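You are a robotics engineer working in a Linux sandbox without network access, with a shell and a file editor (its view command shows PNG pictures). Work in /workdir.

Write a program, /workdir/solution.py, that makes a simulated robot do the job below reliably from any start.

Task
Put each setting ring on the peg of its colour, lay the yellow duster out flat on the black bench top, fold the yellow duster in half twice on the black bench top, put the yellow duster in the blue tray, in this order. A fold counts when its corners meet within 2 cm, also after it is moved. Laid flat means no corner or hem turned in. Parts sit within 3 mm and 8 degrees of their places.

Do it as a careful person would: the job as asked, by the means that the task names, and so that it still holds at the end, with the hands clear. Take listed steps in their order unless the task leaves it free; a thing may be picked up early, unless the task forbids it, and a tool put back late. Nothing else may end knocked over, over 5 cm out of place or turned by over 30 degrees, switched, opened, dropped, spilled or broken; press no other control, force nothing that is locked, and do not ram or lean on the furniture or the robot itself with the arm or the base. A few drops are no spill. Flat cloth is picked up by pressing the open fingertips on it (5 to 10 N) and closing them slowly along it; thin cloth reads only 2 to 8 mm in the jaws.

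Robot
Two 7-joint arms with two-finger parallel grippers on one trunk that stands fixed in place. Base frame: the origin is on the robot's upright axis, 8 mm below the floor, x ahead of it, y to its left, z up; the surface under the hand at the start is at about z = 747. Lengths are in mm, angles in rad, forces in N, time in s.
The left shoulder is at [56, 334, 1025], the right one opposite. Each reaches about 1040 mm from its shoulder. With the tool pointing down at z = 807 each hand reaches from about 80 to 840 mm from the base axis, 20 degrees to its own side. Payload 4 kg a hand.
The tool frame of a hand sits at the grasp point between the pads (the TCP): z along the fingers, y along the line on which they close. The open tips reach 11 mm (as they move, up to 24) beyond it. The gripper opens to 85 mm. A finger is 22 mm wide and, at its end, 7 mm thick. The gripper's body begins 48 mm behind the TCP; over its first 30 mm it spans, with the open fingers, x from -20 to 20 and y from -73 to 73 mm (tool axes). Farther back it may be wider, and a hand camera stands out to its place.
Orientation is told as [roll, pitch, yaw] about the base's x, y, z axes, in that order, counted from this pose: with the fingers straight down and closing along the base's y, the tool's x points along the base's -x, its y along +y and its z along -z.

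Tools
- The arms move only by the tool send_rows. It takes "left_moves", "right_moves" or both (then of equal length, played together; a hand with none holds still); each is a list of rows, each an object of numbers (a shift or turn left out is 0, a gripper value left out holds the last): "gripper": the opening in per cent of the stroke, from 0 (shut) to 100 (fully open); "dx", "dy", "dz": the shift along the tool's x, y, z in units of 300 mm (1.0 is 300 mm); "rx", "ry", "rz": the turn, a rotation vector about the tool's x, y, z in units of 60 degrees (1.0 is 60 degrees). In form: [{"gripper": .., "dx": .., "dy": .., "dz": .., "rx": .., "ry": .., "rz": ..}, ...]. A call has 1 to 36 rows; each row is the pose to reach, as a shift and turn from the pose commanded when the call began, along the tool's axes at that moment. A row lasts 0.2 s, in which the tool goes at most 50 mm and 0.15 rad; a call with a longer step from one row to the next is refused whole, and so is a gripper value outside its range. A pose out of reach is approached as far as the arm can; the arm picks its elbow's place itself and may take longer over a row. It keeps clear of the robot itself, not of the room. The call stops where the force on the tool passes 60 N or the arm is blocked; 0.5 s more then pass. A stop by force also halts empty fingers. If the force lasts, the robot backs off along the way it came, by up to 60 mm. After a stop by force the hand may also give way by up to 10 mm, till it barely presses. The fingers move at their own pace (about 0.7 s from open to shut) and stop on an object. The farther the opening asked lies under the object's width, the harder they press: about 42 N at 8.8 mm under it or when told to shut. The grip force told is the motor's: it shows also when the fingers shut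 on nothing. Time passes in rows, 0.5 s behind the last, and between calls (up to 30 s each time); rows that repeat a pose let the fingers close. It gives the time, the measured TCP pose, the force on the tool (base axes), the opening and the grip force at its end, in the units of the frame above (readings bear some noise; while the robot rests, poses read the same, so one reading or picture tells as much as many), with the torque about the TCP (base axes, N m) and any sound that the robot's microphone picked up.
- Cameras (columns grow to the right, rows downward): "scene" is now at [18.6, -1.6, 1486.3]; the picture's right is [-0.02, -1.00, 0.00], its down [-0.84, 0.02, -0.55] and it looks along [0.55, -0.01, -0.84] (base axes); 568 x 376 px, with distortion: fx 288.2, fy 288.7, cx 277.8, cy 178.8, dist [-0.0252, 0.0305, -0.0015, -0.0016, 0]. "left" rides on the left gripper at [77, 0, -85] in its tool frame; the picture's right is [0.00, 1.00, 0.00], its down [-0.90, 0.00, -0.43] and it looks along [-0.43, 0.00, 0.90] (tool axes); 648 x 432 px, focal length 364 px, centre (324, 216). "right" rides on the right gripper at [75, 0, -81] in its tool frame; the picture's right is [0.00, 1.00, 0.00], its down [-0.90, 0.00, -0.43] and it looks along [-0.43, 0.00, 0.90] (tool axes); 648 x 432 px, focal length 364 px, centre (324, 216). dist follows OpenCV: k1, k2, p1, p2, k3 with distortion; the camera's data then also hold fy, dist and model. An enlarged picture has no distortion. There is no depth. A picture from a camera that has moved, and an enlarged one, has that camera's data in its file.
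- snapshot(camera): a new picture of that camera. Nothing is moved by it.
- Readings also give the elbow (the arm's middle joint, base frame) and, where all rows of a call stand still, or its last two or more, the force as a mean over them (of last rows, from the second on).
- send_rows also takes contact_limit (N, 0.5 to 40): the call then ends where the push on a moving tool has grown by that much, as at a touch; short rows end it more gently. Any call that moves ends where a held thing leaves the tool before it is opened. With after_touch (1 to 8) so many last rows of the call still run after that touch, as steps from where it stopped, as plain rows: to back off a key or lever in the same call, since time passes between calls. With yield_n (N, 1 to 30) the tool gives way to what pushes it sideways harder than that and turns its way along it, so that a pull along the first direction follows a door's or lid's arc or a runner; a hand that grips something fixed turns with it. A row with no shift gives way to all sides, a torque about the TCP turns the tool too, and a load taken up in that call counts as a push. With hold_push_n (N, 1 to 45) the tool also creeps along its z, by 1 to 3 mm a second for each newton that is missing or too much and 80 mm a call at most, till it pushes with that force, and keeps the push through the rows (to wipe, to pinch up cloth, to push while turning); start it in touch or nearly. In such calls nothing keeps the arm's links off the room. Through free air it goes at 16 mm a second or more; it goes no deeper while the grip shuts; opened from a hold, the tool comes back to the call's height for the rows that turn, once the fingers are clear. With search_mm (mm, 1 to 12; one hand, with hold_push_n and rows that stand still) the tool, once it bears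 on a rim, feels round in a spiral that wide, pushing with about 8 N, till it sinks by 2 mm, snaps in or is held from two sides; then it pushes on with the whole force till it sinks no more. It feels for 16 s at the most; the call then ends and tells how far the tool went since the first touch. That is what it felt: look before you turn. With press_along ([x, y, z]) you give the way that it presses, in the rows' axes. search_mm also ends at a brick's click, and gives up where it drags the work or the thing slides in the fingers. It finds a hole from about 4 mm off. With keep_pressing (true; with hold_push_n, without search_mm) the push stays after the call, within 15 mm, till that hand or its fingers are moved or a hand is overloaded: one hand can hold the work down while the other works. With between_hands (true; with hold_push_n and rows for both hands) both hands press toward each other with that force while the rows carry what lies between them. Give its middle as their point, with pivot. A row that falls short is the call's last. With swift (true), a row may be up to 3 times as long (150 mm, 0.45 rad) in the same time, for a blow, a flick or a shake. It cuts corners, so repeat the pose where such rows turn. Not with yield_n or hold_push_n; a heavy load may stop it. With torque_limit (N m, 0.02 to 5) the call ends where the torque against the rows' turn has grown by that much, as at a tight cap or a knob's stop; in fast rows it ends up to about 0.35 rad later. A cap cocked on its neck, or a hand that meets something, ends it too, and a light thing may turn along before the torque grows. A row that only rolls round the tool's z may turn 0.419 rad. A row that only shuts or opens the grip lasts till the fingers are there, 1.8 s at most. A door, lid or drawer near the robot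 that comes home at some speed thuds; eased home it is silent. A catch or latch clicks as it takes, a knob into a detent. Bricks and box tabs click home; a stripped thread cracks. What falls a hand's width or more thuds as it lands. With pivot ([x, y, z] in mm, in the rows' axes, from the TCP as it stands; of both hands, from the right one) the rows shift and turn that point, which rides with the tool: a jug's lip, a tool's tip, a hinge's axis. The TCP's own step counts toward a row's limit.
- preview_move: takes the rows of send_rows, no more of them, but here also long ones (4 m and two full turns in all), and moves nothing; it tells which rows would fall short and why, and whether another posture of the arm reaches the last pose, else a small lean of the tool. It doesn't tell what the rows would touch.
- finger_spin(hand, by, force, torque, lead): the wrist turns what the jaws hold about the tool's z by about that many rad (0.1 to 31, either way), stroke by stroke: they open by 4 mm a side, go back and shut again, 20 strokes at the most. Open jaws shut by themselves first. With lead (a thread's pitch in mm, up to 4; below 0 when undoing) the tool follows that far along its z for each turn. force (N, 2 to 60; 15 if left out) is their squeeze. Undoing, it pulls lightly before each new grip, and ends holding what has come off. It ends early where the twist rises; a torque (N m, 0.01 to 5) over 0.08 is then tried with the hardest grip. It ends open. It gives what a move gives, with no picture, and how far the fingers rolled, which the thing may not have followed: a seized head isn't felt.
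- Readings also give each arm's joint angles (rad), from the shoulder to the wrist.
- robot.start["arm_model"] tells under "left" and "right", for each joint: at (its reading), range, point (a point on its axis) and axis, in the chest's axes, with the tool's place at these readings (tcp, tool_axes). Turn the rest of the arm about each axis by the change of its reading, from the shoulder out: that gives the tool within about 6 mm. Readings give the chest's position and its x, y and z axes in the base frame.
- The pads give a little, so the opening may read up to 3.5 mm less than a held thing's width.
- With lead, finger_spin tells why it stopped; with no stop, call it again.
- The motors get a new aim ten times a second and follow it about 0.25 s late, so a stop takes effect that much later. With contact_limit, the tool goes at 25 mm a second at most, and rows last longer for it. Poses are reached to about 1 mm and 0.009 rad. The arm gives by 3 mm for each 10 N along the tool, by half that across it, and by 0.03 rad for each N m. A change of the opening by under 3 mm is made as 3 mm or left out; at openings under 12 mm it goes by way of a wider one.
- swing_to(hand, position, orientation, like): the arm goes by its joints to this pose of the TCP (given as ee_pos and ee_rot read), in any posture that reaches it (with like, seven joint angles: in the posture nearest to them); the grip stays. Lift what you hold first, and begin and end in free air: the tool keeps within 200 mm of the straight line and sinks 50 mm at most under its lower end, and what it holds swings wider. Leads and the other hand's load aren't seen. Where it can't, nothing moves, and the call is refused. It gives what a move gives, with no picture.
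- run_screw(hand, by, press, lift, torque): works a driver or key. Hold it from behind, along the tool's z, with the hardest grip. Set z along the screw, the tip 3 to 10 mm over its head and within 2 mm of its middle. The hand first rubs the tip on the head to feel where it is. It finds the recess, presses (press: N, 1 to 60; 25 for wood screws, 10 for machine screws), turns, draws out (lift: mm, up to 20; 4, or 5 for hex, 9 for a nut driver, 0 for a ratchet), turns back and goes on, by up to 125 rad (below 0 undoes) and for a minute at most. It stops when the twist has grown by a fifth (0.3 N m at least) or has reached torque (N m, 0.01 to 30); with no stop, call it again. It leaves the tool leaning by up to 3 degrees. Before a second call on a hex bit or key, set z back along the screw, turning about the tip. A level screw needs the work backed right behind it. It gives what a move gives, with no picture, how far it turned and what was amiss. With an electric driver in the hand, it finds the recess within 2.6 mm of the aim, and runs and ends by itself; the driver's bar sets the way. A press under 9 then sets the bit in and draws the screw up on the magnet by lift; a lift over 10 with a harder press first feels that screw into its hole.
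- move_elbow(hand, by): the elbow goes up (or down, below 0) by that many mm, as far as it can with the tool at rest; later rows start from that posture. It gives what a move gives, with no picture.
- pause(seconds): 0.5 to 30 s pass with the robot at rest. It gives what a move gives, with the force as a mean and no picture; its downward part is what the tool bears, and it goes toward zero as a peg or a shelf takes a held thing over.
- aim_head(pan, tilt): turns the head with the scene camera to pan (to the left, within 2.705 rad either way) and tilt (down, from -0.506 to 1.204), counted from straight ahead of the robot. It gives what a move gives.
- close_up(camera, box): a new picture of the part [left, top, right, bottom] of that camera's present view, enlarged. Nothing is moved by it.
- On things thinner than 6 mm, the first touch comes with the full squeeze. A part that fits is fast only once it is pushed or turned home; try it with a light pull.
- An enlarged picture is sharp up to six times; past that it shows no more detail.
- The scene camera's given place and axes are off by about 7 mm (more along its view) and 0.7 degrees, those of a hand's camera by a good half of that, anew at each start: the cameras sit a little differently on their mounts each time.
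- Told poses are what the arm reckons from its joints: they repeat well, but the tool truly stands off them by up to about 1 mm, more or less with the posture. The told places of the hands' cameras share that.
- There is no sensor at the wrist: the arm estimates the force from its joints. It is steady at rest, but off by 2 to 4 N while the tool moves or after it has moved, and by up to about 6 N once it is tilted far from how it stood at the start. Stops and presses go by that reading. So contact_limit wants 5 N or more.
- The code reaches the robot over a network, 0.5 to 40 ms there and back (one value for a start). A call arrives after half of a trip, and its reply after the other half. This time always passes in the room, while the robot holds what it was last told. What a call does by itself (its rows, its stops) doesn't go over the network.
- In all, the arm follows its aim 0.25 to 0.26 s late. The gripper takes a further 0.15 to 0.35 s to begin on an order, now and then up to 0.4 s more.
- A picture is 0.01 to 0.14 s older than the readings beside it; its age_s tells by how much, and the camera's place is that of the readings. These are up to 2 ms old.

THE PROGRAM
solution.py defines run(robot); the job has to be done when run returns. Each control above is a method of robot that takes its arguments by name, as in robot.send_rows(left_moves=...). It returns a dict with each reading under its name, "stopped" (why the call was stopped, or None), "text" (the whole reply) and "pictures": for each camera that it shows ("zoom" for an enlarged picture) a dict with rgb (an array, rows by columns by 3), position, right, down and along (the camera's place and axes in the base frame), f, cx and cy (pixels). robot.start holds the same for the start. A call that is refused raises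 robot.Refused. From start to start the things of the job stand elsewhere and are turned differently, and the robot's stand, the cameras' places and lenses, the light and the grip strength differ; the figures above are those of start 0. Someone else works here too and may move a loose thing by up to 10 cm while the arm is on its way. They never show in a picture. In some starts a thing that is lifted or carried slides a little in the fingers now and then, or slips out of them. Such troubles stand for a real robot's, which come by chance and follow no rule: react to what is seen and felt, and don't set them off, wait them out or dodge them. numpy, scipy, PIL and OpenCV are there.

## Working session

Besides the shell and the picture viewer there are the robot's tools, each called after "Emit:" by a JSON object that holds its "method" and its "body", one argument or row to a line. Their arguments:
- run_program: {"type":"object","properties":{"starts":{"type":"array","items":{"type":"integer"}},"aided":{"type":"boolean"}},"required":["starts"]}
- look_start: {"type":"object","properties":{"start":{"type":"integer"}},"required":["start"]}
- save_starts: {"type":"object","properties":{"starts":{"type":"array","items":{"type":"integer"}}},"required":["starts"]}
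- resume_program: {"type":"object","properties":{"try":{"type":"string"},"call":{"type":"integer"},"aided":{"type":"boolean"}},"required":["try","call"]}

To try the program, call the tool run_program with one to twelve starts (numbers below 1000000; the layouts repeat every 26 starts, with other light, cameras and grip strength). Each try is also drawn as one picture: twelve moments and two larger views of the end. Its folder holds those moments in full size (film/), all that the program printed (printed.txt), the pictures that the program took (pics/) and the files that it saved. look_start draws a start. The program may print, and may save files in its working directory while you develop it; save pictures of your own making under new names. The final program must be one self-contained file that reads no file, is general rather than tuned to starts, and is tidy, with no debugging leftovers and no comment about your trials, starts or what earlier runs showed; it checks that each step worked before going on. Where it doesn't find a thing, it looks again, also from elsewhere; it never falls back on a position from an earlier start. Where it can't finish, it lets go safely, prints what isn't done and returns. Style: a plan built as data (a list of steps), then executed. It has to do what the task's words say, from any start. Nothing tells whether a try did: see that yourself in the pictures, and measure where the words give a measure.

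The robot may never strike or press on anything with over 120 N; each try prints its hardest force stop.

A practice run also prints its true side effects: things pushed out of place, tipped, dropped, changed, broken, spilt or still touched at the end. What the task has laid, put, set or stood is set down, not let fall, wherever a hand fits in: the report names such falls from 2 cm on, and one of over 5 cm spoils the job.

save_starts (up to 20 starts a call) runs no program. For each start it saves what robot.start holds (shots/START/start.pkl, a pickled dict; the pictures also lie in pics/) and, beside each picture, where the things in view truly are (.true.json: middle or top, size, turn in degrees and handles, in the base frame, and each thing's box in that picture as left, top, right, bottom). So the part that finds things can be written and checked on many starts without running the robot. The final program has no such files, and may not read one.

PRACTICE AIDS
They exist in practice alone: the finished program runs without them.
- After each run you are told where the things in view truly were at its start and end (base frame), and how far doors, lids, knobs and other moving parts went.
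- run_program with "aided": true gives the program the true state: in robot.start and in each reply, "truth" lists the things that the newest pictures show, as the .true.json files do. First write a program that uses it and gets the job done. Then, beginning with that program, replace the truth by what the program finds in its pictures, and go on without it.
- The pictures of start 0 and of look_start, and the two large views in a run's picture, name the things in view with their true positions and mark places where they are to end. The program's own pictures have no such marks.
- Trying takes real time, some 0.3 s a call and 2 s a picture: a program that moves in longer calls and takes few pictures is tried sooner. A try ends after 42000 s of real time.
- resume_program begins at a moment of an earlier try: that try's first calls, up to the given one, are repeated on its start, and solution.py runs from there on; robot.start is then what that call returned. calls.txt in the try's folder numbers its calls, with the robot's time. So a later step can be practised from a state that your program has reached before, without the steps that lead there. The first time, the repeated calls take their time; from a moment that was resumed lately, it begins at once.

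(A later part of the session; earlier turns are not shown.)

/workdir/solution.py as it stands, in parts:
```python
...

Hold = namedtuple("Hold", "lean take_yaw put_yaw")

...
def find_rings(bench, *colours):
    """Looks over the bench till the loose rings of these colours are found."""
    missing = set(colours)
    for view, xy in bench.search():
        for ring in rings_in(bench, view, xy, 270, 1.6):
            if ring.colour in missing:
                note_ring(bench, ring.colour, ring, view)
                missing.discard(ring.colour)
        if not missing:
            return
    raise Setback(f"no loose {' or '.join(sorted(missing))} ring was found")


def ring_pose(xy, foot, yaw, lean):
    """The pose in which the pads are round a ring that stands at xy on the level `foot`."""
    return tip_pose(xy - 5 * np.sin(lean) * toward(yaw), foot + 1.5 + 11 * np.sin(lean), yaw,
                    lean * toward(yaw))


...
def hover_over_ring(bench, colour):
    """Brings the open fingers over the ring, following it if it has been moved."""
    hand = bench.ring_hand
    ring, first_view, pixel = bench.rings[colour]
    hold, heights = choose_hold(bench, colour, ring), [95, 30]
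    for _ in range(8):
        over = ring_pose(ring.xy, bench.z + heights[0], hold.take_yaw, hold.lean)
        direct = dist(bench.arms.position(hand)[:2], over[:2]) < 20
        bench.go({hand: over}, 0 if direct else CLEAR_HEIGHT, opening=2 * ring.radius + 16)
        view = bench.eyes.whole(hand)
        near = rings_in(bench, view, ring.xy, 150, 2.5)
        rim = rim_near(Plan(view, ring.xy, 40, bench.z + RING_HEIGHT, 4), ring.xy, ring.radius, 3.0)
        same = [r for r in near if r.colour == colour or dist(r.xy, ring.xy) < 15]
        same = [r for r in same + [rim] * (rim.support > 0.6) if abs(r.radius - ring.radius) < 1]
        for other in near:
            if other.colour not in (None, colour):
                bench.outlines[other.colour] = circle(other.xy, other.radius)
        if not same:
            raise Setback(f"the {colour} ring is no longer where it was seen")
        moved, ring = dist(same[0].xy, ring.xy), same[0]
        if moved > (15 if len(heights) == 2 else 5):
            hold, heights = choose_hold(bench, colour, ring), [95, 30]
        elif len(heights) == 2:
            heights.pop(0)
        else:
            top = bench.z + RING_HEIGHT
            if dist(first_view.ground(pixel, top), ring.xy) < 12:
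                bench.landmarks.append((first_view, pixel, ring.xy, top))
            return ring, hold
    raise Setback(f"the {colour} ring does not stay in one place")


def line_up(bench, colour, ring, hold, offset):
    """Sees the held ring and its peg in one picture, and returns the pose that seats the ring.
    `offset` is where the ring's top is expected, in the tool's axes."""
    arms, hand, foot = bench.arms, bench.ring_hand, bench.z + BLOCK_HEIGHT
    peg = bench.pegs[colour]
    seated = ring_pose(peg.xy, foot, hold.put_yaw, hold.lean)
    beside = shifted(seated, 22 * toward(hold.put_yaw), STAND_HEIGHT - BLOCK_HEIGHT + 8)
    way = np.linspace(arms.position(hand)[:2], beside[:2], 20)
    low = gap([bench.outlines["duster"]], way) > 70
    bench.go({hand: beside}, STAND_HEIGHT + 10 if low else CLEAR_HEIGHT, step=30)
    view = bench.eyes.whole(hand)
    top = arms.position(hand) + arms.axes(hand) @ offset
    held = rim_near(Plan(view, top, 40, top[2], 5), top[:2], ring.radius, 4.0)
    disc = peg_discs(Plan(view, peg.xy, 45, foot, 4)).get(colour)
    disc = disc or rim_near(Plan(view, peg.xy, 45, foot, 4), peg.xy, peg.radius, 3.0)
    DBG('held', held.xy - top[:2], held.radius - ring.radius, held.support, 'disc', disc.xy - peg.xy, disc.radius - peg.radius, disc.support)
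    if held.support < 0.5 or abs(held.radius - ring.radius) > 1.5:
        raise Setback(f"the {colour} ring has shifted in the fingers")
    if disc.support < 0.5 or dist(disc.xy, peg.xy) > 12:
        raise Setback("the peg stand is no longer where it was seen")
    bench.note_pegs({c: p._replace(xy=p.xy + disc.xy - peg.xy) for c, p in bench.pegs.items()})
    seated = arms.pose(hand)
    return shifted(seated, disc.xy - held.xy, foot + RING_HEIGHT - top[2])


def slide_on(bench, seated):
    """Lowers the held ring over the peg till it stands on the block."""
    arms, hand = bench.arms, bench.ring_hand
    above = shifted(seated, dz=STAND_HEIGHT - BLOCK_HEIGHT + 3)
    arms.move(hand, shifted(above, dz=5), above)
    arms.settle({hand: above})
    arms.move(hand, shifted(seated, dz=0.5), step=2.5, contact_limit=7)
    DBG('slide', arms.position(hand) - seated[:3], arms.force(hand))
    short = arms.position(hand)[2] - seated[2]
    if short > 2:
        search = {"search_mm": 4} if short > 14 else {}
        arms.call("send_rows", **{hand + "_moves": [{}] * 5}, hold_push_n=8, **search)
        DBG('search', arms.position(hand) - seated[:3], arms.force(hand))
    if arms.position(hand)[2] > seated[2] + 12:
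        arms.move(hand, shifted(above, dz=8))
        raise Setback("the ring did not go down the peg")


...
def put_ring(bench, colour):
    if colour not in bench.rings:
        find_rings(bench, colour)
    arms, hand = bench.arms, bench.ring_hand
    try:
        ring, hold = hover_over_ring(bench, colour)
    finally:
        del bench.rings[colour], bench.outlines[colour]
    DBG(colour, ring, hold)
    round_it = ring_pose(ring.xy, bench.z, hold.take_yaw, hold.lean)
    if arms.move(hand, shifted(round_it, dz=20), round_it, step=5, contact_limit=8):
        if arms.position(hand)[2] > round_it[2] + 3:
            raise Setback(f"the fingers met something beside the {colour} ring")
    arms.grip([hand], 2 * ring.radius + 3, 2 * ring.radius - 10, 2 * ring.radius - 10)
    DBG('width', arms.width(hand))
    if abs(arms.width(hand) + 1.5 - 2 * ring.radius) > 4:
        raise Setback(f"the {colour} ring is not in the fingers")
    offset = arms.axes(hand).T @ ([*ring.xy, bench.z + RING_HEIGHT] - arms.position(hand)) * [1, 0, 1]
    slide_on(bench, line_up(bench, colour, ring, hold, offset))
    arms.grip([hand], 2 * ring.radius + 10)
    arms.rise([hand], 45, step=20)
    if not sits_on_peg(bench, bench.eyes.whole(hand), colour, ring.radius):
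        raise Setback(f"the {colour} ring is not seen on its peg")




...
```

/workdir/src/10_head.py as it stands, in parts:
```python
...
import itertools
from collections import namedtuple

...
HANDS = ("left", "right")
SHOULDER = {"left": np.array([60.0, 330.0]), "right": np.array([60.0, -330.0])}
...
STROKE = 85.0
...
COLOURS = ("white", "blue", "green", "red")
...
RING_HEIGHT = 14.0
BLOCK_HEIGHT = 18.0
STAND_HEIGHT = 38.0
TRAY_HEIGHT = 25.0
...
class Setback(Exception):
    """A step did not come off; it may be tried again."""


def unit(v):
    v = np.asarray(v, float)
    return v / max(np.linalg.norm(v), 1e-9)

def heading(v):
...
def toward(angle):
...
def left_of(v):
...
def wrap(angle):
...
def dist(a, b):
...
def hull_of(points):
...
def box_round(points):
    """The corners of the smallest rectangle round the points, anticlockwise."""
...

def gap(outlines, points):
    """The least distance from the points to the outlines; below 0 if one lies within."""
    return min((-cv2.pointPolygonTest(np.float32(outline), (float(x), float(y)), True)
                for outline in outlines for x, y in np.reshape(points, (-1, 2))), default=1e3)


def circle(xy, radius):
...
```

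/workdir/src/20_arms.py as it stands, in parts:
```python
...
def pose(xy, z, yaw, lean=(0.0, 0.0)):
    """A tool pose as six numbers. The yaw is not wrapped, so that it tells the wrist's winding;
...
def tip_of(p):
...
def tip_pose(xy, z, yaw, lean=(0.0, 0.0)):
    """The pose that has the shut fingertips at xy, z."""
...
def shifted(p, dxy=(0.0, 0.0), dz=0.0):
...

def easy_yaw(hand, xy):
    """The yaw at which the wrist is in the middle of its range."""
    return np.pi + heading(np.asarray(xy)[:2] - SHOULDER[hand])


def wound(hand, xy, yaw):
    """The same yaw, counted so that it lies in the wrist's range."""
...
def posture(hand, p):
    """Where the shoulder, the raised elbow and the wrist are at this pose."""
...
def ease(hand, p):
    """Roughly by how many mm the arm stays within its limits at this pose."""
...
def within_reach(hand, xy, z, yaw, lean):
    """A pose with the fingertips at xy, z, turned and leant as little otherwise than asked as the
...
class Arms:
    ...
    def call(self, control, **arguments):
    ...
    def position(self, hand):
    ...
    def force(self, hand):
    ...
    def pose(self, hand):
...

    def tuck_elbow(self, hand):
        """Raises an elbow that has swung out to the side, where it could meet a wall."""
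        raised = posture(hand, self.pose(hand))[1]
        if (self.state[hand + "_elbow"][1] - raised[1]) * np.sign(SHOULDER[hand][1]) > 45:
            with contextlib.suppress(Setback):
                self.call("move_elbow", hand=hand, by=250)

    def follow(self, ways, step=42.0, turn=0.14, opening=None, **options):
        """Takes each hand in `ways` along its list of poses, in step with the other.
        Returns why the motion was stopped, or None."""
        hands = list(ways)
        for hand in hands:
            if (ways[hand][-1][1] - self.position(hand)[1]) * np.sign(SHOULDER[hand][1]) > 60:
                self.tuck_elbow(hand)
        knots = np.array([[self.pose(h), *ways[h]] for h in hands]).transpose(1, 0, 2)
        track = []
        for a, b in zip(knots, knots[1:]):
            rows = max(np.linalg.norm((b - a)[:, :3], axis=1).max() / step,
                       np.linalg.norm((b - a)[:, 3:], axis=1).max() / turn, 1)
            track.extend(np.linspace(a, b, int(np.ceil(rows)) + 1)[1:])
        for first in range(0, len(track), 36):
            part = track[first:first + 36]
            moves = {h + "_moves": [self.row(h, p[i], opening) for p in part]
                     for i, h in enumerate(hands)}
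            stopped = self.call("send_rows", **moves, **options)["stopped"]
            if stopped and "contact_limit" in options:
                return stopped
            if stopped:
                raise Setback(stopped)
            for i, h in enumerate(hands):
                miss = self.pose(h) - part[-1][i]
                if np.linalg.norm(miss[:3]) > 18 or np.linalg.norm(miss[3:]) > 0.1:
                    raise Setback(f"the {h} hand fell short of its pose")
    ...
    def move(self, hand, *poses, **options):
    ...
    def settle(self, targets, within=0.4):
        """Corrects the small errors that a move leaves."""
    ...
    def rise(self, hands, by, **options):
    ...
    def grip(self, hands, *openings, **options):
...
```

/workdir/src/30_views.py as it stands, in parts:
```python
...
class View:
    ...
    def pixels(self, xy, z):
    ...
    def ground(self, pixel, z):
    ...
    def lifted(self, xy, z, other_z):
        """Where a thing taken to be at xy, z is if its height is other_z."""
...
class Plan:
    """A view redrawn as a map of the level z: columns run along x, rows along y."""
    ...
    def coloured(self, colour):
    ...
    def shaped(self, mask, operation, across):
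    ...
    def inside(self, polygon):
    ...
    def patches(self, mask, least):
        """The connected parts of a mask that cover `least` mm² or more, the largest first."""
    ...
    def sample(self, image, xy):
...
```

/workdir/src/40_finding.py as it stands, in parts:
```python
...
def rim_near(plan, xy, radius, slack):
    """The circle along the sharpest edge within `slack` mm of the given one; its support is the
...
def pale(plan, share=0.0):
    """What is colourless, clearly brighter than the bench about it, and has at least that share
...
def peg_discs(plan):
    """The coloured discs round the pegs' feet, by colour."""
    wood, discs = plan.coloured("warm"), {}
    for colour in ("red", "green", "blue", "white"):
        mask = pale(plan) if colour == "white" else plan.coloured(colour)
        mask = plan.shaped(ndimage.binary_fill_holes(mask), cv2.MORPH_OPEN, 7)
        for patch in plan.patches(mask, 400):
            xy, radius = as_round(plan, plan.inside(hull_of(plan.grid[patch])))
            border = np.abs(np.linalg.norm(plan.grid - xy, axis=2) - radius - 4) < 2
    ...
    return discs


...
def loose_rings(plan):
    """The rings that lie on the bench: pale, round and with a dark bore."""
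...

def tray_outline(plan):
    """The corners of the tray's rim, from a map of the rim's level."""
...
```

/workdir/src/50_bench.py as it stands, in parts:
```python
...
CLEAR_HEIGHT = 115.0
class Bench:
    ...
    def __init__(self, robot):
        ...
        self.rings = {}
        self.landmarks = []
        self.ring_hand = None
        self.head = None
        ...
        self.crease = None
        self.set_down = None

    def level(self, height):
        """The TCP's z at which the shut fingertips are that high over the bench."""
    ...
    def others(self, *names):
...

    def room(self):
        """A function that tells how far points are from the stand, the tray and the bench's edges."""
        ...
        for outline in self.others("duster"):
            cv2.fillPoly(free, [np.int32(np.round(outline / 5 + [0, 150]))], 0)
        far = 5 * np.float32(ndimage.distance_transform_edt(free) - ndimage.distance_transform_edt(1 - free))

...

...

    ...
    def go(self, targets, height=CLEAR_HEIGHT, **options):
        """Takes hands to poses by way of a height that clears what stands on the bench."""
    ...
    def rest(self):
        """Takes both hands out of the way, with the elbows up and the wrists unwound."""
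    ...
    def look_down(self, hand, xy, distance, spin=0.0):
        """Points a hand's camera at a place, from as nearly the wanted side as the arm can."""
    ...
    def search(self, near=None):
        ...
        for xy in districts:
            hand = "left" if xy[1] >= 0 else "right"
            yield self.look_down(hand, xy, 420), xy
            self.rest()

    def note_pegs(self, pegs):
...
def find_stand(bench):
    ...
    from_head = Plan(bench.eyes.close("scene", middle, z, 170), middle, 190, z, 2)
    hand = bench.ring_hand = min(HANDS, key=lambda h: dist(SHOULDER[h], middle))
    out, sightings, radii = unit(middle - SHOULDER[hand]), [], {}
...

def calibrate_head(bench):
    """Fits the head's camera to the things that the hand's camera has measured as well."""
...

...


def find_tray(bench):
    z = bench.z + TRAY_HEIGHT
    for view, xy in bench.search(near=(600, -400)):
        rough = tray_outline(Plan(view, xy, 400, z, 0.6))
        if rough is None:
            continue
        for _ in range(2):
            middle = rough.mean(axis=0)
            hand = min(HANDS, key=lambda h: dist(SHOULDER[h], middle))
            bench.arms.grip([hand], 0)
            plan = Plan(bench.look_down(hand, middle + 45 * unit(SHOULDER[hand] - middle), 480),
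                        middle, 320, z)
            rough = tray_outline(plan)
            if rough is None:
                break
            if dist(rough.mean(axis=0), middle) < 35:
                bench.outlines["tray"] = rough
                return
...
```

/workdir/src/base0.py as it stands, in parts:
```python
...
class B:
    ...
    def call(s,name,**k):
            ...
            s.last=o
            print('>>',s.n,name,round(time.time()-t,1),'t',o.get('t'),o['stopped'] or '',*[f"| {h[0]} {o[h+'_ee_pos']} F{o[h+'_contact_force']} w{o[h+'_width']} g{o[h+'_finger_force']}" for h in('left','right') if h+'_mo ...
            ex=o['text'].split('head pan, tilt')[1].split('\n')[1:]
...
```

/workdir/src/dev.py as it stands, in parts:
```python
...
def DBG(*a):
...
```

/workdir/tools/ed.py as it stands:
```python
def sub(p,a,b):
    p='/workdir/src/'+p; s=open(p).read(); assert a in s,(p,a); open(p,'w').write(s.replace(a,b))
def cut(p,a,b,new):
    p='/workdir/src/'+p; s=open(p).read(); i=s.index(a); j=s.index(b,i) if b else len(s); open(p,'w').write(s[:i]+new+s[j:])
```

View /workdir/tmp/a.png

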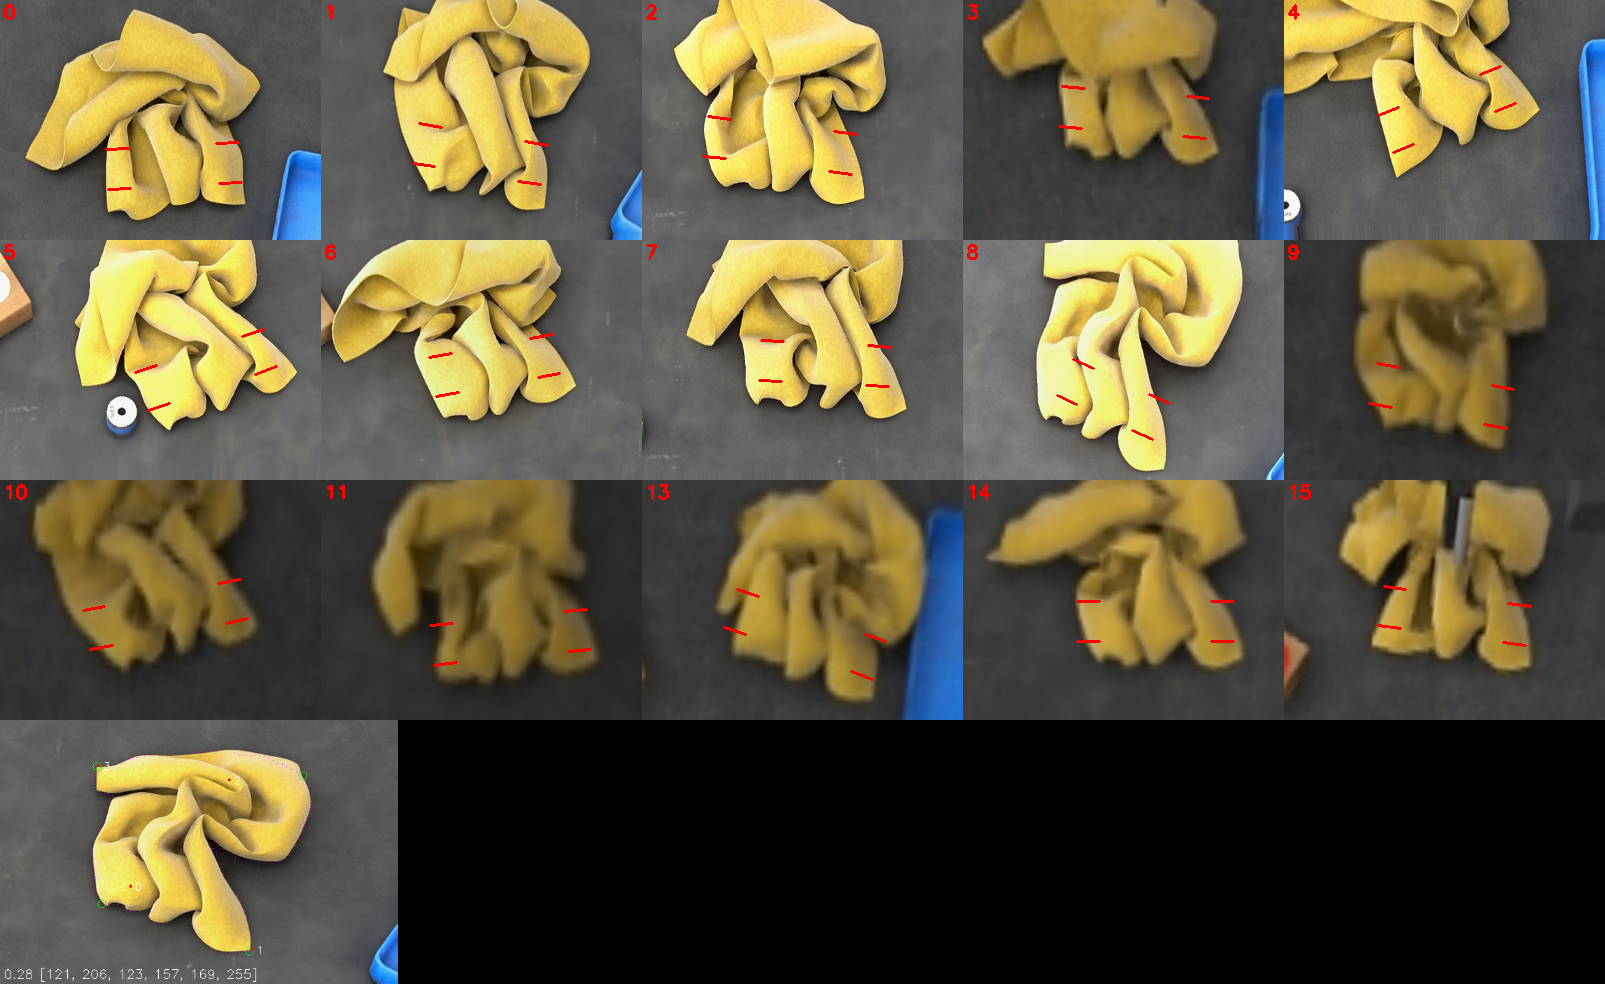

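```bash
cd /workdir && export PYTHONPATH=$PYTHONPATH:tools && python3 - <<'E'
from ed import *
sub('10_head.py','''    """A step did not come off; it may be tried again."""
''','''    """A step did not come off; it may be tried again."""


class Spoilt(Setback):
    """What an earlier step brought about no longer holds."""
''')
sub('10_head.py','from collections import namedtuple','from collections import Counter, namedtuple\nfrom functools import partial')
sub('10_head.py','''def gap(outlines''','''def length_and_width(box):
    """The sides of a rectangle as vectors, the longer first."""
    return sorted((box[1] - box[0], box[2] - box[1]), key=np.linalg.norm, reverse=True)


def gap(outlines''')
# arms
cut('20_arms.py','    def tuck_elbow','    def follow','''    def raise_elbow(self, hand, sides=(-1, 1)):
        """Raises an elbow that has swung down to one of these sides (1 is the left)."""
        swing = self.state[hand + "_elbow"][1] - posture(hand, self.pose(hand))[1][1]
        if abs(swing) > 45 and np.sign(swing) in sides:
            with contextlib.suppress(Setback):
                self.call("move_elbow", hand=hand, by=250)

''')
sub('20_arms.py','''            if (ways[hand][-1][1] - self.position(hand)[1]) * np.sign(SHOULDER[hand][1]) > 60:
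                self.tuck_elbow(hand)
''','''            outward = np.sign(SHOULDER[hand][1])
            if (ways[hand][-1][1] - self.position(hand)[1]) * outward > 60:
                self.raise_elbow(hand, [outward])
''')
# finding
sub('40_finding.py','''        mask = pale(plan) if colour == "white" else plan.coloured(colour)
''','''        mask = pale(plan) & (plan.saturation < 0.13) if colour == "white" else plan.coloured(colour)
''')
cut('40_finding.py','def tray_outline',None,'''def tops_of(plan, colour, height, least):
    """The corners of the tops of boxes of that colour and height, from a map of their level."""
    whole = ndimage.binary_fill_holes(plan.shaped(plan.coloured(colour), cv2.MORPH_CLOSE, 9))
    eye = plan.view.place
    foot = eye[:2] + (plan.grid - eye[:2]) * (1 - height / (eye[2] - plan.z + height))
    return [box_round(plan.grid[patch & (plan.sample(np.float32(patch), foot) > 0.5)])
            for patch in plan.patches(plan.shaped(whole, cv2.MORPH_OPEN, 9), least)]

''')
# bench
sub('50_bench.py','''        self.set_down = None
''','''        self.put_back = None
''')
sub('50_bench.py','''        self.landmarks = []
''','''        self.radii = {}
        self.seated = set()
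        self.landmarks = []
''')
cut('50_bench.py','    def room(self)','            cv2.fillPoly','''    def room(self, *ignored):
        """A function that tells how far points are from things and from the bench's edges."""
        free = np.ones((300, 300), np.uint8)
        for outline in self.others(*ignored):
''')
cut('50_bench.py','def find_tray',None,'''def find_tray(bench):
    z = bench.z + TRAY_HEIGHT
    for view, xy in bench.search(near=np.mean(bench.outlines.get("tray", [(600, -400)]), axis=0)):
        trays = tops_of(Plan(view, xy, 400, z, 0.6), "blue", TRAY_HEIGHT, 15000)
        for _ in range(2 if trays else 0):
            middle = trays[0].mean(axis=0)
            hand = nearer_hand(middle)
            bench.arms.grip([hand], 0)
            view = bench.look_down(hand, middle + 45 * unit(SHOULDER[hand] - middle), 480)
            trays = tops_of(Plan(view, middle, 320, z), "blue", TRAY_HEIGHT, 15000)
            if not trays:
                break
            if dist(trays[0].mean(axis=0), middle) < 35:
                bench.outlines["tray"] = trays[0]
                return
    raise Setback("the blue tray was not found")
''')
sub('50_bench.py','min(HANDS, key=lambda h: dist(SHOULDER[h], middle))','nearer_hand(middle)')
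sub('50_bench.py','''            hand = "left" if xy[1] >= 0 else "right"
            yield self.look_down(hand, xy, 420), xy
''','''            yield self.look_down(nearer_hand(xy), xy, 420), xy
''')
sub('20_arms.py','def easy_yaw','''def nearer_hand(xy):
    return min(HANDS, key=lambda hand: dist(SHOULDER[hand], xy))


def easy_yaw''')
sub('50_bench.py','def calibrate_head','''def follow_stand(bench):
    """Looks down on the stand, and moves the pegs' places along with it if it has been moved."""
    hand, z = bench.ring_hand, bench.z + BLOCK_HEIGHT
    bench.arms.grip([hand], STROKE)
    for distance in (290, 450, 290):
        old = box_round(bench.outlines["stand"])
        middle, sides = old.mean(axis=0), length_and_width(old)
        view = bench.look_down(hand, middle + 25 * unit(SHOULDER[hand] - middle), distance)
        for new in tops_of(Plan(view, middle, 260, z), "warm", BLOCK_HEIGHT, 4000):
            DBG('stand', np.linalg.norm(length_and_width(new), axis=1), np.linalg.norm(sides, axis=1), new.mean(axis=0) - middle)
            if dist(*np.linalg.norm([sides, length_and_width(new)], axis=2)) > 20:
                continue
            turn = wrap(2 * (heading(length_and_width(new)[0]) - heading(sides[0]))) / 2
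            if dist(new.mean(axis=0), middle) < 5 and abs(turn) < 0.05:
                return view
            axes = np.array([toward(turn), left_of(toward(turn))])
            bench.note_pegs({colour: peg._replace(xy=new.mean(axis=0) + (peg.xy - middle) @ axes)
                             for colour, peg in bench.pegs.items()})
    return view


def calibrate_head''')
E
cat > src/60_rings.py <<'E'


# ---------------------------------------------------------------------------------------------
# The setting rings
# ---------------------------------------------------------------------------------------------

Hold = namedtuple("Hold", "lean take_yaw put_yaw")
CARRY_HEIGHT = STAND_HEIGHT + 10


def rings_in(bench, view, xy, half, scale):
    rings = loose_rings(Plan(view, xy, half, bench.z + RING_HEIGHT, scale))
    return [ring for ring in rings if gap([bench.outlines["stand"]], ring.xy) > 5]


def find_rings(bench, colours=COLOURS):
    """Looks over the bench till the loose rings of these colours are found."""
    missing = set(colours)
    for view, xy in bench.search():
        for ring in rings_in(bench, view, xy, 270, 1.6):
            if ring.colour in missing:
                bench.rings[ring.colour] = ring, view, view.pixels(ring.xy, bench.z + RING_HEIGHT)
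                bench.outlines[ring.colour] = circle(ring.xy, ring.radius)
                bench.radii[ring.colour] = ring.radius
                missing.discard(ring.colour)
        if not missing:
            return
    raise Setback(f"no loose {' or '.join(sorted(missing))} ring was found")


def ring_pose(xy, foot, yaw, lean):
    """The pose in which the pads are round a ring that stands at xy on the level `foot`."""
    return tip_pose(xy - 5 * np.sin(lean) * toward(yaw), foot + 1.5 + 11 * np.sin(lean), yaw,
                    lean * toward(yaw))


def choose_hold(hand, radius, take, put):
    """How to hold a ring so that the arm reaches, and the fingers have room, where it is taken and
    where it is put; each of these is a place, its level and the outlines in the way there."""
    def best_yaw(lean, xy, foot, obstacles):
        def merit(yaw):
            fingers = [xy + side * (radius + out) * left_of(toward(yaw))
                       for side in (-1, 1) for out in (12, 32)]
            p = ring_pose(xy, foot, yaw, lean)
            reach = min(ease(hand, p), ease(hand, shifted(p, dz=CLEAR_HEIGHT)))
            return (min(reach, 45) + 5 * min(reach, 10) + 3 * min(gap(obstacles, fingers), 25)
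                    - 2 * abs(yaw - easy_yaw(hand, xy)))

        return max((merit(yaw), yaw) for yaw in easy_yaw(hand, xy) + np.linspace(-2.7, 2.7, 55))

    holds = []
    for lean in np.arange(0, 0.8, 0.1):
        (taking, take_yaw), (putting, put_yaw) = best_yaw(lean, *take), best_yaw(lean, *put)
        holds.append((taking + putting - 25 * lean, Hold(lean, take_yaw, put_yaw)))
    return max(holds)[1]


def hover_over_ring(bench, colour):
    """Brings the open fingers over the ring, following it if it has been moved."""
    hand, top = bench.ring_hand, bench.z + RING_HEIGHT
    ring, first_view, pixel = bench.rings.pop(colour)
    del bench.outlines[colour]
    peg = (bench.pegs[colour].xy, bench.z + BLOCK_HEIGHT,
           [circle(p.xy, p.radius - 4) for c, p in bench.pegs.items() if c != colour])
    high = True
    for _ in range(8):
        if high:
            hold = choose_hold(hand, ring.radius, (ring.xy, bench.z, bench.others()), peg)
        over = ring_pose(ring.xy, bench.z + (95 if high else 30), hold.take_yaw, hold.lean)
        direct = dist(bench.arms.position(hand)[:2], over[:2]) < 20
        bench.go({hand: over}, 0 if direct else CLEAR_HEIGHT, opening=2 * ring.radius + 16)
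        view = bench.eyes.whole(hand)
        near = rings_in(bench, view, ring.xy, 150, 2.5)
        rim = rim_near(Plan(view, ring.xy, 40, top, 4), ring.xy, ring.radius, 3.0)
        same = [r for r in near if r.colour == colour or dist(r.xy, ring.xy) < 15]
        same = [r for r in same + [rim] * (rim.support > 0.6) if abs(r.radius - ring.radius) < 1]
        for other in near:
            if other.colour in bench.rings:
                bench.outlines[other.colour] = circle(other.xy, other.radius)
        if not same:
            raise Setback(f"the {colour} ring is no longer where it was seen")
        still, ring = dist(same[0].xy, ring.xy) < (15 if high else 5), same[0]
        if still and not high:
            if dist(first_view.ground(pixel, top), ring.xy) < 12 and first_view.error is bench.overview.error:
                bench.landmarks.append((first_view, pixel, ring.xy, top))
            bench.radii[colour] = ring.radius
            return ring, hold
        high = not still
    raise Setback(f"the {colour} ring does not stay in one place")


def route(bench, start, goal):
    """A corner by way of which a low load passes as little over other things as it can, and the
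    height at which to carry it."""
    steps, shares = np.arange(-240, 241, 20), np.linspace(0, 1, 30)[:, None]
    corners = ((start + goal) / 2 + list(itertools.product(steps, steps)))[:, None]
    legs, room, cost = [end + shares * (corners - end) for end in (start, goal)], bench.room(), 0
    for leg in legs:
        heap = np.array([gap([bench.outlines["duster"]], line[::3]) for line in leg])
        toll = np.clip(35 - room(leg), 0, None).mean(axis=1) / 4
        cost += np.linalg.norm(leg[:, -1] - leg[:, 0], axis=1) * (1 + toll) + 5 * np.clip(70 - heap, 0, 70)
    best = cost.argmin()
    low = gap([bench.outlines["duster"]], [leg[best, 5:] for leg in legs]) > 25
    return corners[best, 0], CARRY_HEIGHT if low else CLEAR_HEIGHT


def carry_ring(bench, goal):
    here = bench.arms.pose(bench.ring_hand)
    start, end = tip_of(here)[:2], tip_of(goal)[:2]
    corner, height = route(bench, start, end)
    between = here + (goal - here) * dist(start, corner) / (dist(start, corner) + dist(corner, end) + 1)
    way = [here, shifted(between, corner - tip_of(between)[:2]), goal]
    raised = [shifted(p, dz=max(0, bench.z + height - tip_of(p)[2])) for p in way]
    bench.arms.move(bench.ring_hand, *raised, goal, step=30)


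def free_place(bench, near):
    """A bare place on the bench, close to the given one and in easy reach of the hand."""
    steps = np.arange(-250, 251, 10)
    places = near + np.array(list(itertools.product(steps, steps)))
    reach = np.linalg.norm(places - SHOULDER[bench.ring_hand], axis=1)
    merit = (10 * np.minimum(bench.room()(places[None])[0], 70) - np.linalg.norm(places - near, axis=1)
             - 3 * np.abs(reach - np.clip(reach, 300, 620)))
    return places[merit.argmax()]


def set_ring_down(bench):
    """Stands the ring that the hand holds, if it still does, on a bare place of the bench."""
    arms, hand = bench.arms, bench.ring_hand
    if arms.state[hand + "_finger_force"] > 8 and arms.width(hand) > 8:
        here = arms.pose(hand)
        xy = free_place(bench, tip_of(here)[:2])
        over = within_reach(hand, xy, bench.z + CARRY_HEIGHT, here[3], here[4:])[1]
        carry_ring(bench, over)
        arms.move(hand, shifted(over, dz=-CARRY_HEIGHT), step=4, contact_limit=7)
        arms.grip([hand], arms.width(hand) + 20)
    bench.put_back = None


def line_up(bench, colour, ring, hold, offset):
    """Sees the held ring and its peg in one picture, and returns the pose that seats the ring.
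    `offset` is where the ring's top was when it was gripped, in the tool's axes."""
    arms, hand, foot = bench.arms, bench.ring_hand, bench.z + BLOCK_HEIGHT
    peg = bench.pegs[colour]
    beside = peg.xy + 22 * toward(hold.put_yaw)
    carry_ring(bench, ring_pose(beside, bench.z + CARRY_HEIGHT, hold.put_yaw, hold.lean))
    view = bench.eyes.whole(hand)
    top = arms.position(hand) + arms.axes(hand) @ offset
    held = rim_near(Plan(view, top, 40, top[2], 5), top[:2], ring.radius, 3.0)
    plan = Plan(view, peg.xy, 45, foot, 4)
    disc = peg_discs(plan).get(colour) or rim_near(plan, peg.xy, peg.radius, 3.0)
    DBG('held', held.xy - top[:2], held.radius - ring.radius, held.support, 'disc', disc.xy - peg.xy, disc.radius - peg.radius, disc.support)
    if held.support < 0.5 or dist(held.xy, top[:2]) > 1.2 or abs(held.radius - ring.radius) > 1.2:
        raise Setback(f"the {colour} ring has shifted in the fingers")
    if disc.support < 0.5 or dist(disc.xy, peg.xy) > 12:
        raise Setback("the peg stand is no longer where it was seen")
    bench.note_pegs({c: p._replace(xy=p.xy + disc.xy - peg.xy) for c, p in bench.pegs.items()})
    return shifted(arms.pose(hand), disc.xy - held.xy, foot + RING_HEIGHT - top[2])


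def slide_on(bench, seated):
    """Lowers the held ring over the peg till it stands on the block."""
    arms, hand = bench.arms, bench.ring_hand
    above = shifted(seated, dz=CARRY_HEIGHT - BLOCK_HEIGHT)
    arms.move(hand, above, step=12)
    arms.settle({hand: above})
    arms.move(hand, shifted(seated, dz=0.5), step=2.5, contact_limit=7)
    DBG('slide', arms.position(hand) - seated[:3], arms.force(hand))
    short = arms.position(hand)[2] - seated[2]
    if short > 2:
        search = {"search_mm": 4} if short > 14 else {}
        arms.call("send_rows", **{hand + "_moves": [{}] * 5}, hold_push_n=8, **search)
        DBG('search', arms.position(hand) - seated[:3], arms.force(hand))
    if arms.position(hand)[2] > seated[2] + 12:
        arms.move(hand, above)
        raise Setback("the ring did not go down the peg")


def sits_on_peg(bench, view, colour):
    peg, radius = bench.pegs[colour], bench.radii[colour]
    plan = Plan(view, peg.xy, 40, bench.z + BLOCK_HEIGHT + RING_HEIGHT, 4)
    rim = rim_near(plan, peg.xy, radius, 2.5)
    DBG('sits', colour, rim.xy - peg.xy, rim.radius - radius, rim.support)
    return rim.support > 0.5 and dist(rim.xy, peg.xy) < 5 and abs(rim.radius - radius) < 1.2


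def look_at_peg(bench, colour):
    """Whether the ring is on its peg, as seen from up to three sides."""
    return any(sits_on_peg(bench, bench.look_down(bench.ring_hand, bench.pegs[colour].xy, 200, spin), colour)
               for spin in (0.0, 1.5, -1.5))


def stray_in(bench, plan, colour):
    """The middle and the outline of something that is pale or of the ring's colour, has about
    its size and is no known thing; None if there is no such thing."""
    radius, known = bench.radii[colour], np.zeros(plan.seen.shape, bool)
    odd = pale(plan) if colour == "white" else pale(plan) | plan.coloured(colour)
    for c in {colour, "white", *bench.seated}:
        peg = bench.pegs[c]
        levels = [(peg.radius + 2, BLOCK_HEIGHT), (8, STAND_HEIGHT)]
        levels += [(bench.radii[c] + 3, BLOCK_HEIGHT + RING_HEIGHT)] * (c in bench.seated)
        known |= plan.inside(hull_of([plan.view.lifted(xy, bench.z + height, plan.z)
                                      for size, height in levels for xy in circle(peg.xy, size)]))
    known |= bench.room("stand")(plan.grid) < 12
    for patch in plan.patches(plan.shaped(plan.shaped(odd & ~known, cv2.MORPH_CLOSE, 4), cv2.MORPH_OPEN, 7), 180):
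        box = box_round(plan.grid[patch])
        if 1.4 * radius < np.linalg.norm(length_and_width(box)[0]) < 2 * radius + 14:
            votes = np.float32(plan.inside(hull_of(plan.grid[patch]))) * 2 - ~known
            fit = cv2.filter2D(votes, -1, np.float32(plan.disc(2 * radius)))
            return plan.grid[fit >= fit.max() - 4 * radius * plan.scale ** 2].mean(axis=0), box
    return None


def rescue_ring(bench, colour, xy):
    """Stands a ring that lies on the stand, leans on it or lies on its side back on the bench."""
    arms, hand, radius = bench.arms, bench.ring_hand, bench.radii[colour]
    arms.grip([hand], STROKE)
    for _ in range(2):
        stray = stray_in(bench, Plan(bench.look_down(hand, xy, 220), xy, 50, bench.z + 24, 3), colour)
        if stray is None:
            return False
        xy, box = stray
    length, width = length_and_width(box)
    DBG('stray', xy, np.linalg.norm([length, width], axis=1), gap([bench.outlines["stand"]], xy))
    if gap([bench.outlines["stand"]], xy) > radius + 15:
        if np.linalg.norm(width) > 0.8 * np.linalg.norm(length):
            return False
        way = max(unit(width), -unit(width), key=lambda way: gap(bench.others(), xy + 30 * way))
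        yaw = wound(hand, xy, heading(length))
        start, end = (within_reach(hand, xy + reach * way, bench.z + 2 * radius - 5, yaw, np.zeros(2))[1]
                      for reach in (-28, 10))
        bench.go({hand: start}, opening=0)
        arms.move(hand, end, step=5, contact_limit=10)
        return True
    foot = bench.z + BLOCK_HEIGHT * (gap([bench.outlines["stand"]], xy) < 0)
    pegs = [circle(peg.xy, bench.radii[c] if c in bench.seated else 5) for c, peg in bench.pegs.items()]
    spot = (xy, foot, pegs if foot > bench.z else bench.others())
    hold = choose_hold(hand, radius, spot, spot)
    round_it = ring_pose(xy, foot, hold.take_yaw, hold.lean)
    bench.go({hand: shifted(round_it, dz=45)}, opening=2 * radius + 16)
    arms.move(hand, round_it, step=4, contact_limit=6)
    arms.rise([hand], 1.5)
    bench.put_back = partial(set_ring_down, bench)
    arms.grip([hand], 2 * radius + 3, 4, 4)
    arms.rise([hand], STAND_HEIGHT, step=10)
    set_ring_down(bench)
    return True


def regain_ring(bench, colour):
    """Finds a ring that has been lost sight of: on its peg, or else ready to be taken again."""
    bench.seated.discard(colour)
    view = follow_stand(bench)
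    middle = bench.outlines["stand"].mean(axis=0)
    stray = stray_in(bench, Plan(view, middle, 150, bench.z + 24, 2), colour)
    if sits_on_peg(bench, view, colour) and look_at_peg(bench, colour):
        return bench.seated.add(colour)
    if stray and -99 < gap([bench.outlines["stand"]], stray[0]) < bench.radii[colour]:
        rescue_ring(bench, colour, stray[0])
    with contextlib.suppress(Setback):
        return find_rings(bench, [colour])
    if look_at_peg(bench, colour):
        return bench.seated.add(colour)
    for view, xy in bench.search(near=middle):
        stray = stray_in(bench, Plan(view, xy, 200, bench.z + RING_HEIGHT, 1.6), colour)
        if stray and rescue_ring(bench, colour, stray[0]):
            break
        bench.rest()
    return find_rings(bench, [colour])


def put_ring(bench, colour):
    if colour not in bench.rings:
        regain_ring(bench, colour)
    if colour in bench.seated:
        return
    arms, hand, top = bench.arms, bench.ring_hand, bench.z + RING_HEIGHT
    ring, hold = hover_over_ring(bench, colour)
    DBG(colour, ring, hold)
    round_it = ring_pose(ring.xy, bench.z, hold.take_yaw, hold.lean)
    arms.move(hand, shifted(round_it, dz=20), round_it, step=5, contact_limit=8)
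    if arms.position(hand)[2] > round_it[2] + 3:
        raise Setback(f"the fingers met something beside the {colour} ring")
    bench.put_back = partial(set_ring_down, bench)
    arms.grip([hand], 2 * ring.radius + 3, 2 * ring.radius - 10, 2 * ring.radius - 10)
    held = rim_near(Plan(bench.eyes.whole(hand), ring.xy, 40, top, 5), ring.xy, ring.radius, 3.0)
    DBG('width', arms.width(hand), held.xy - ring.xy, held.radius - ring.radius, held.support)
    if abs(arms.width(hand) + 1.5 - 2 * ring.radius) > 4 or held.support < 0.5:
        raise Setback(f"the {colour} ring is not in the fingers")
    offset = arms.axes(hand).T @ ([*held.xy, top] - arms.position(hand))
    slide_on(bench, line_up(bench, colour, held, hold, offset))
    arms.grip([hand], 2 * ring.radius + 10)
    bench.put_back = None
    arms.rise([hand], 45, step=20)
    if not sits_on_peg(bench, bench.eyes.whole(hand), colour):
        raise Setback(f"the {colour} ring is not seen on its peg")
    bench.seated.add(colour)


def check_rings(bench):
    """Makes sure that every ring is still on its peg, and puts back any that is not."""
    bench.rest()
    view = follow_stand(bench)
    for colour in COLOURS:
        if not (sits_on_peg(bench, view, colour) or look_at_peg(bench, colour)):
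            put_ring(bench, colour)
    bench.rest()
E
grep -h "sits" runs/03[6-9]*/log.txt runs/040*/log.txt | awk '{print $3,$4,$5,$6,$7,$8,$9}' | sort | awk 'NR%3==0' | tr '\n' ';'
```

```text
blue [ 0.7 -0.8] -0.09 1.0 ;blue [-0.4 0.4] 0.02 1.0  ;blue [-1. -0.3] -0.12 1.0  ;blue [0.4 0. ] 0.11 0.99 ;blue [0.6 0.7] -0.05 1.0  ;green [ 0.2 -0.2] -0.04 1.0 ;green [-0. 0.2] -0.04 1.0  ;green [-0.4 0.1] 0.01 1.0  ;green [-0.8 1. ] -0.09 1.0 ;green [0.3 0.5] -0.02 0.99  ;green [1.3 0.9] 0.0 1.0  ;red [-0.2 1.4] -0.06 1.0  ;red [-0.4 0.3] -0.12 1.0  ;red [-0.7 -0.1] 0.05 1.0  ;red [-1.4 -1.2] 0.01 0.99  ;red [0.3 0.3] -0.02 1.0  ;white [ 0. -0.4] -0.58 0.79 ;white [-0.6 -0.1] -0.26 0.87  ;white [0.1 0.4] -0.11 0.7  ;white [0.3 0.4] -0.12 0.84  ;white [0.8 0. ] -0.05 0.88 ;white [1.1 0.6] -0.18 0.88  ;
```

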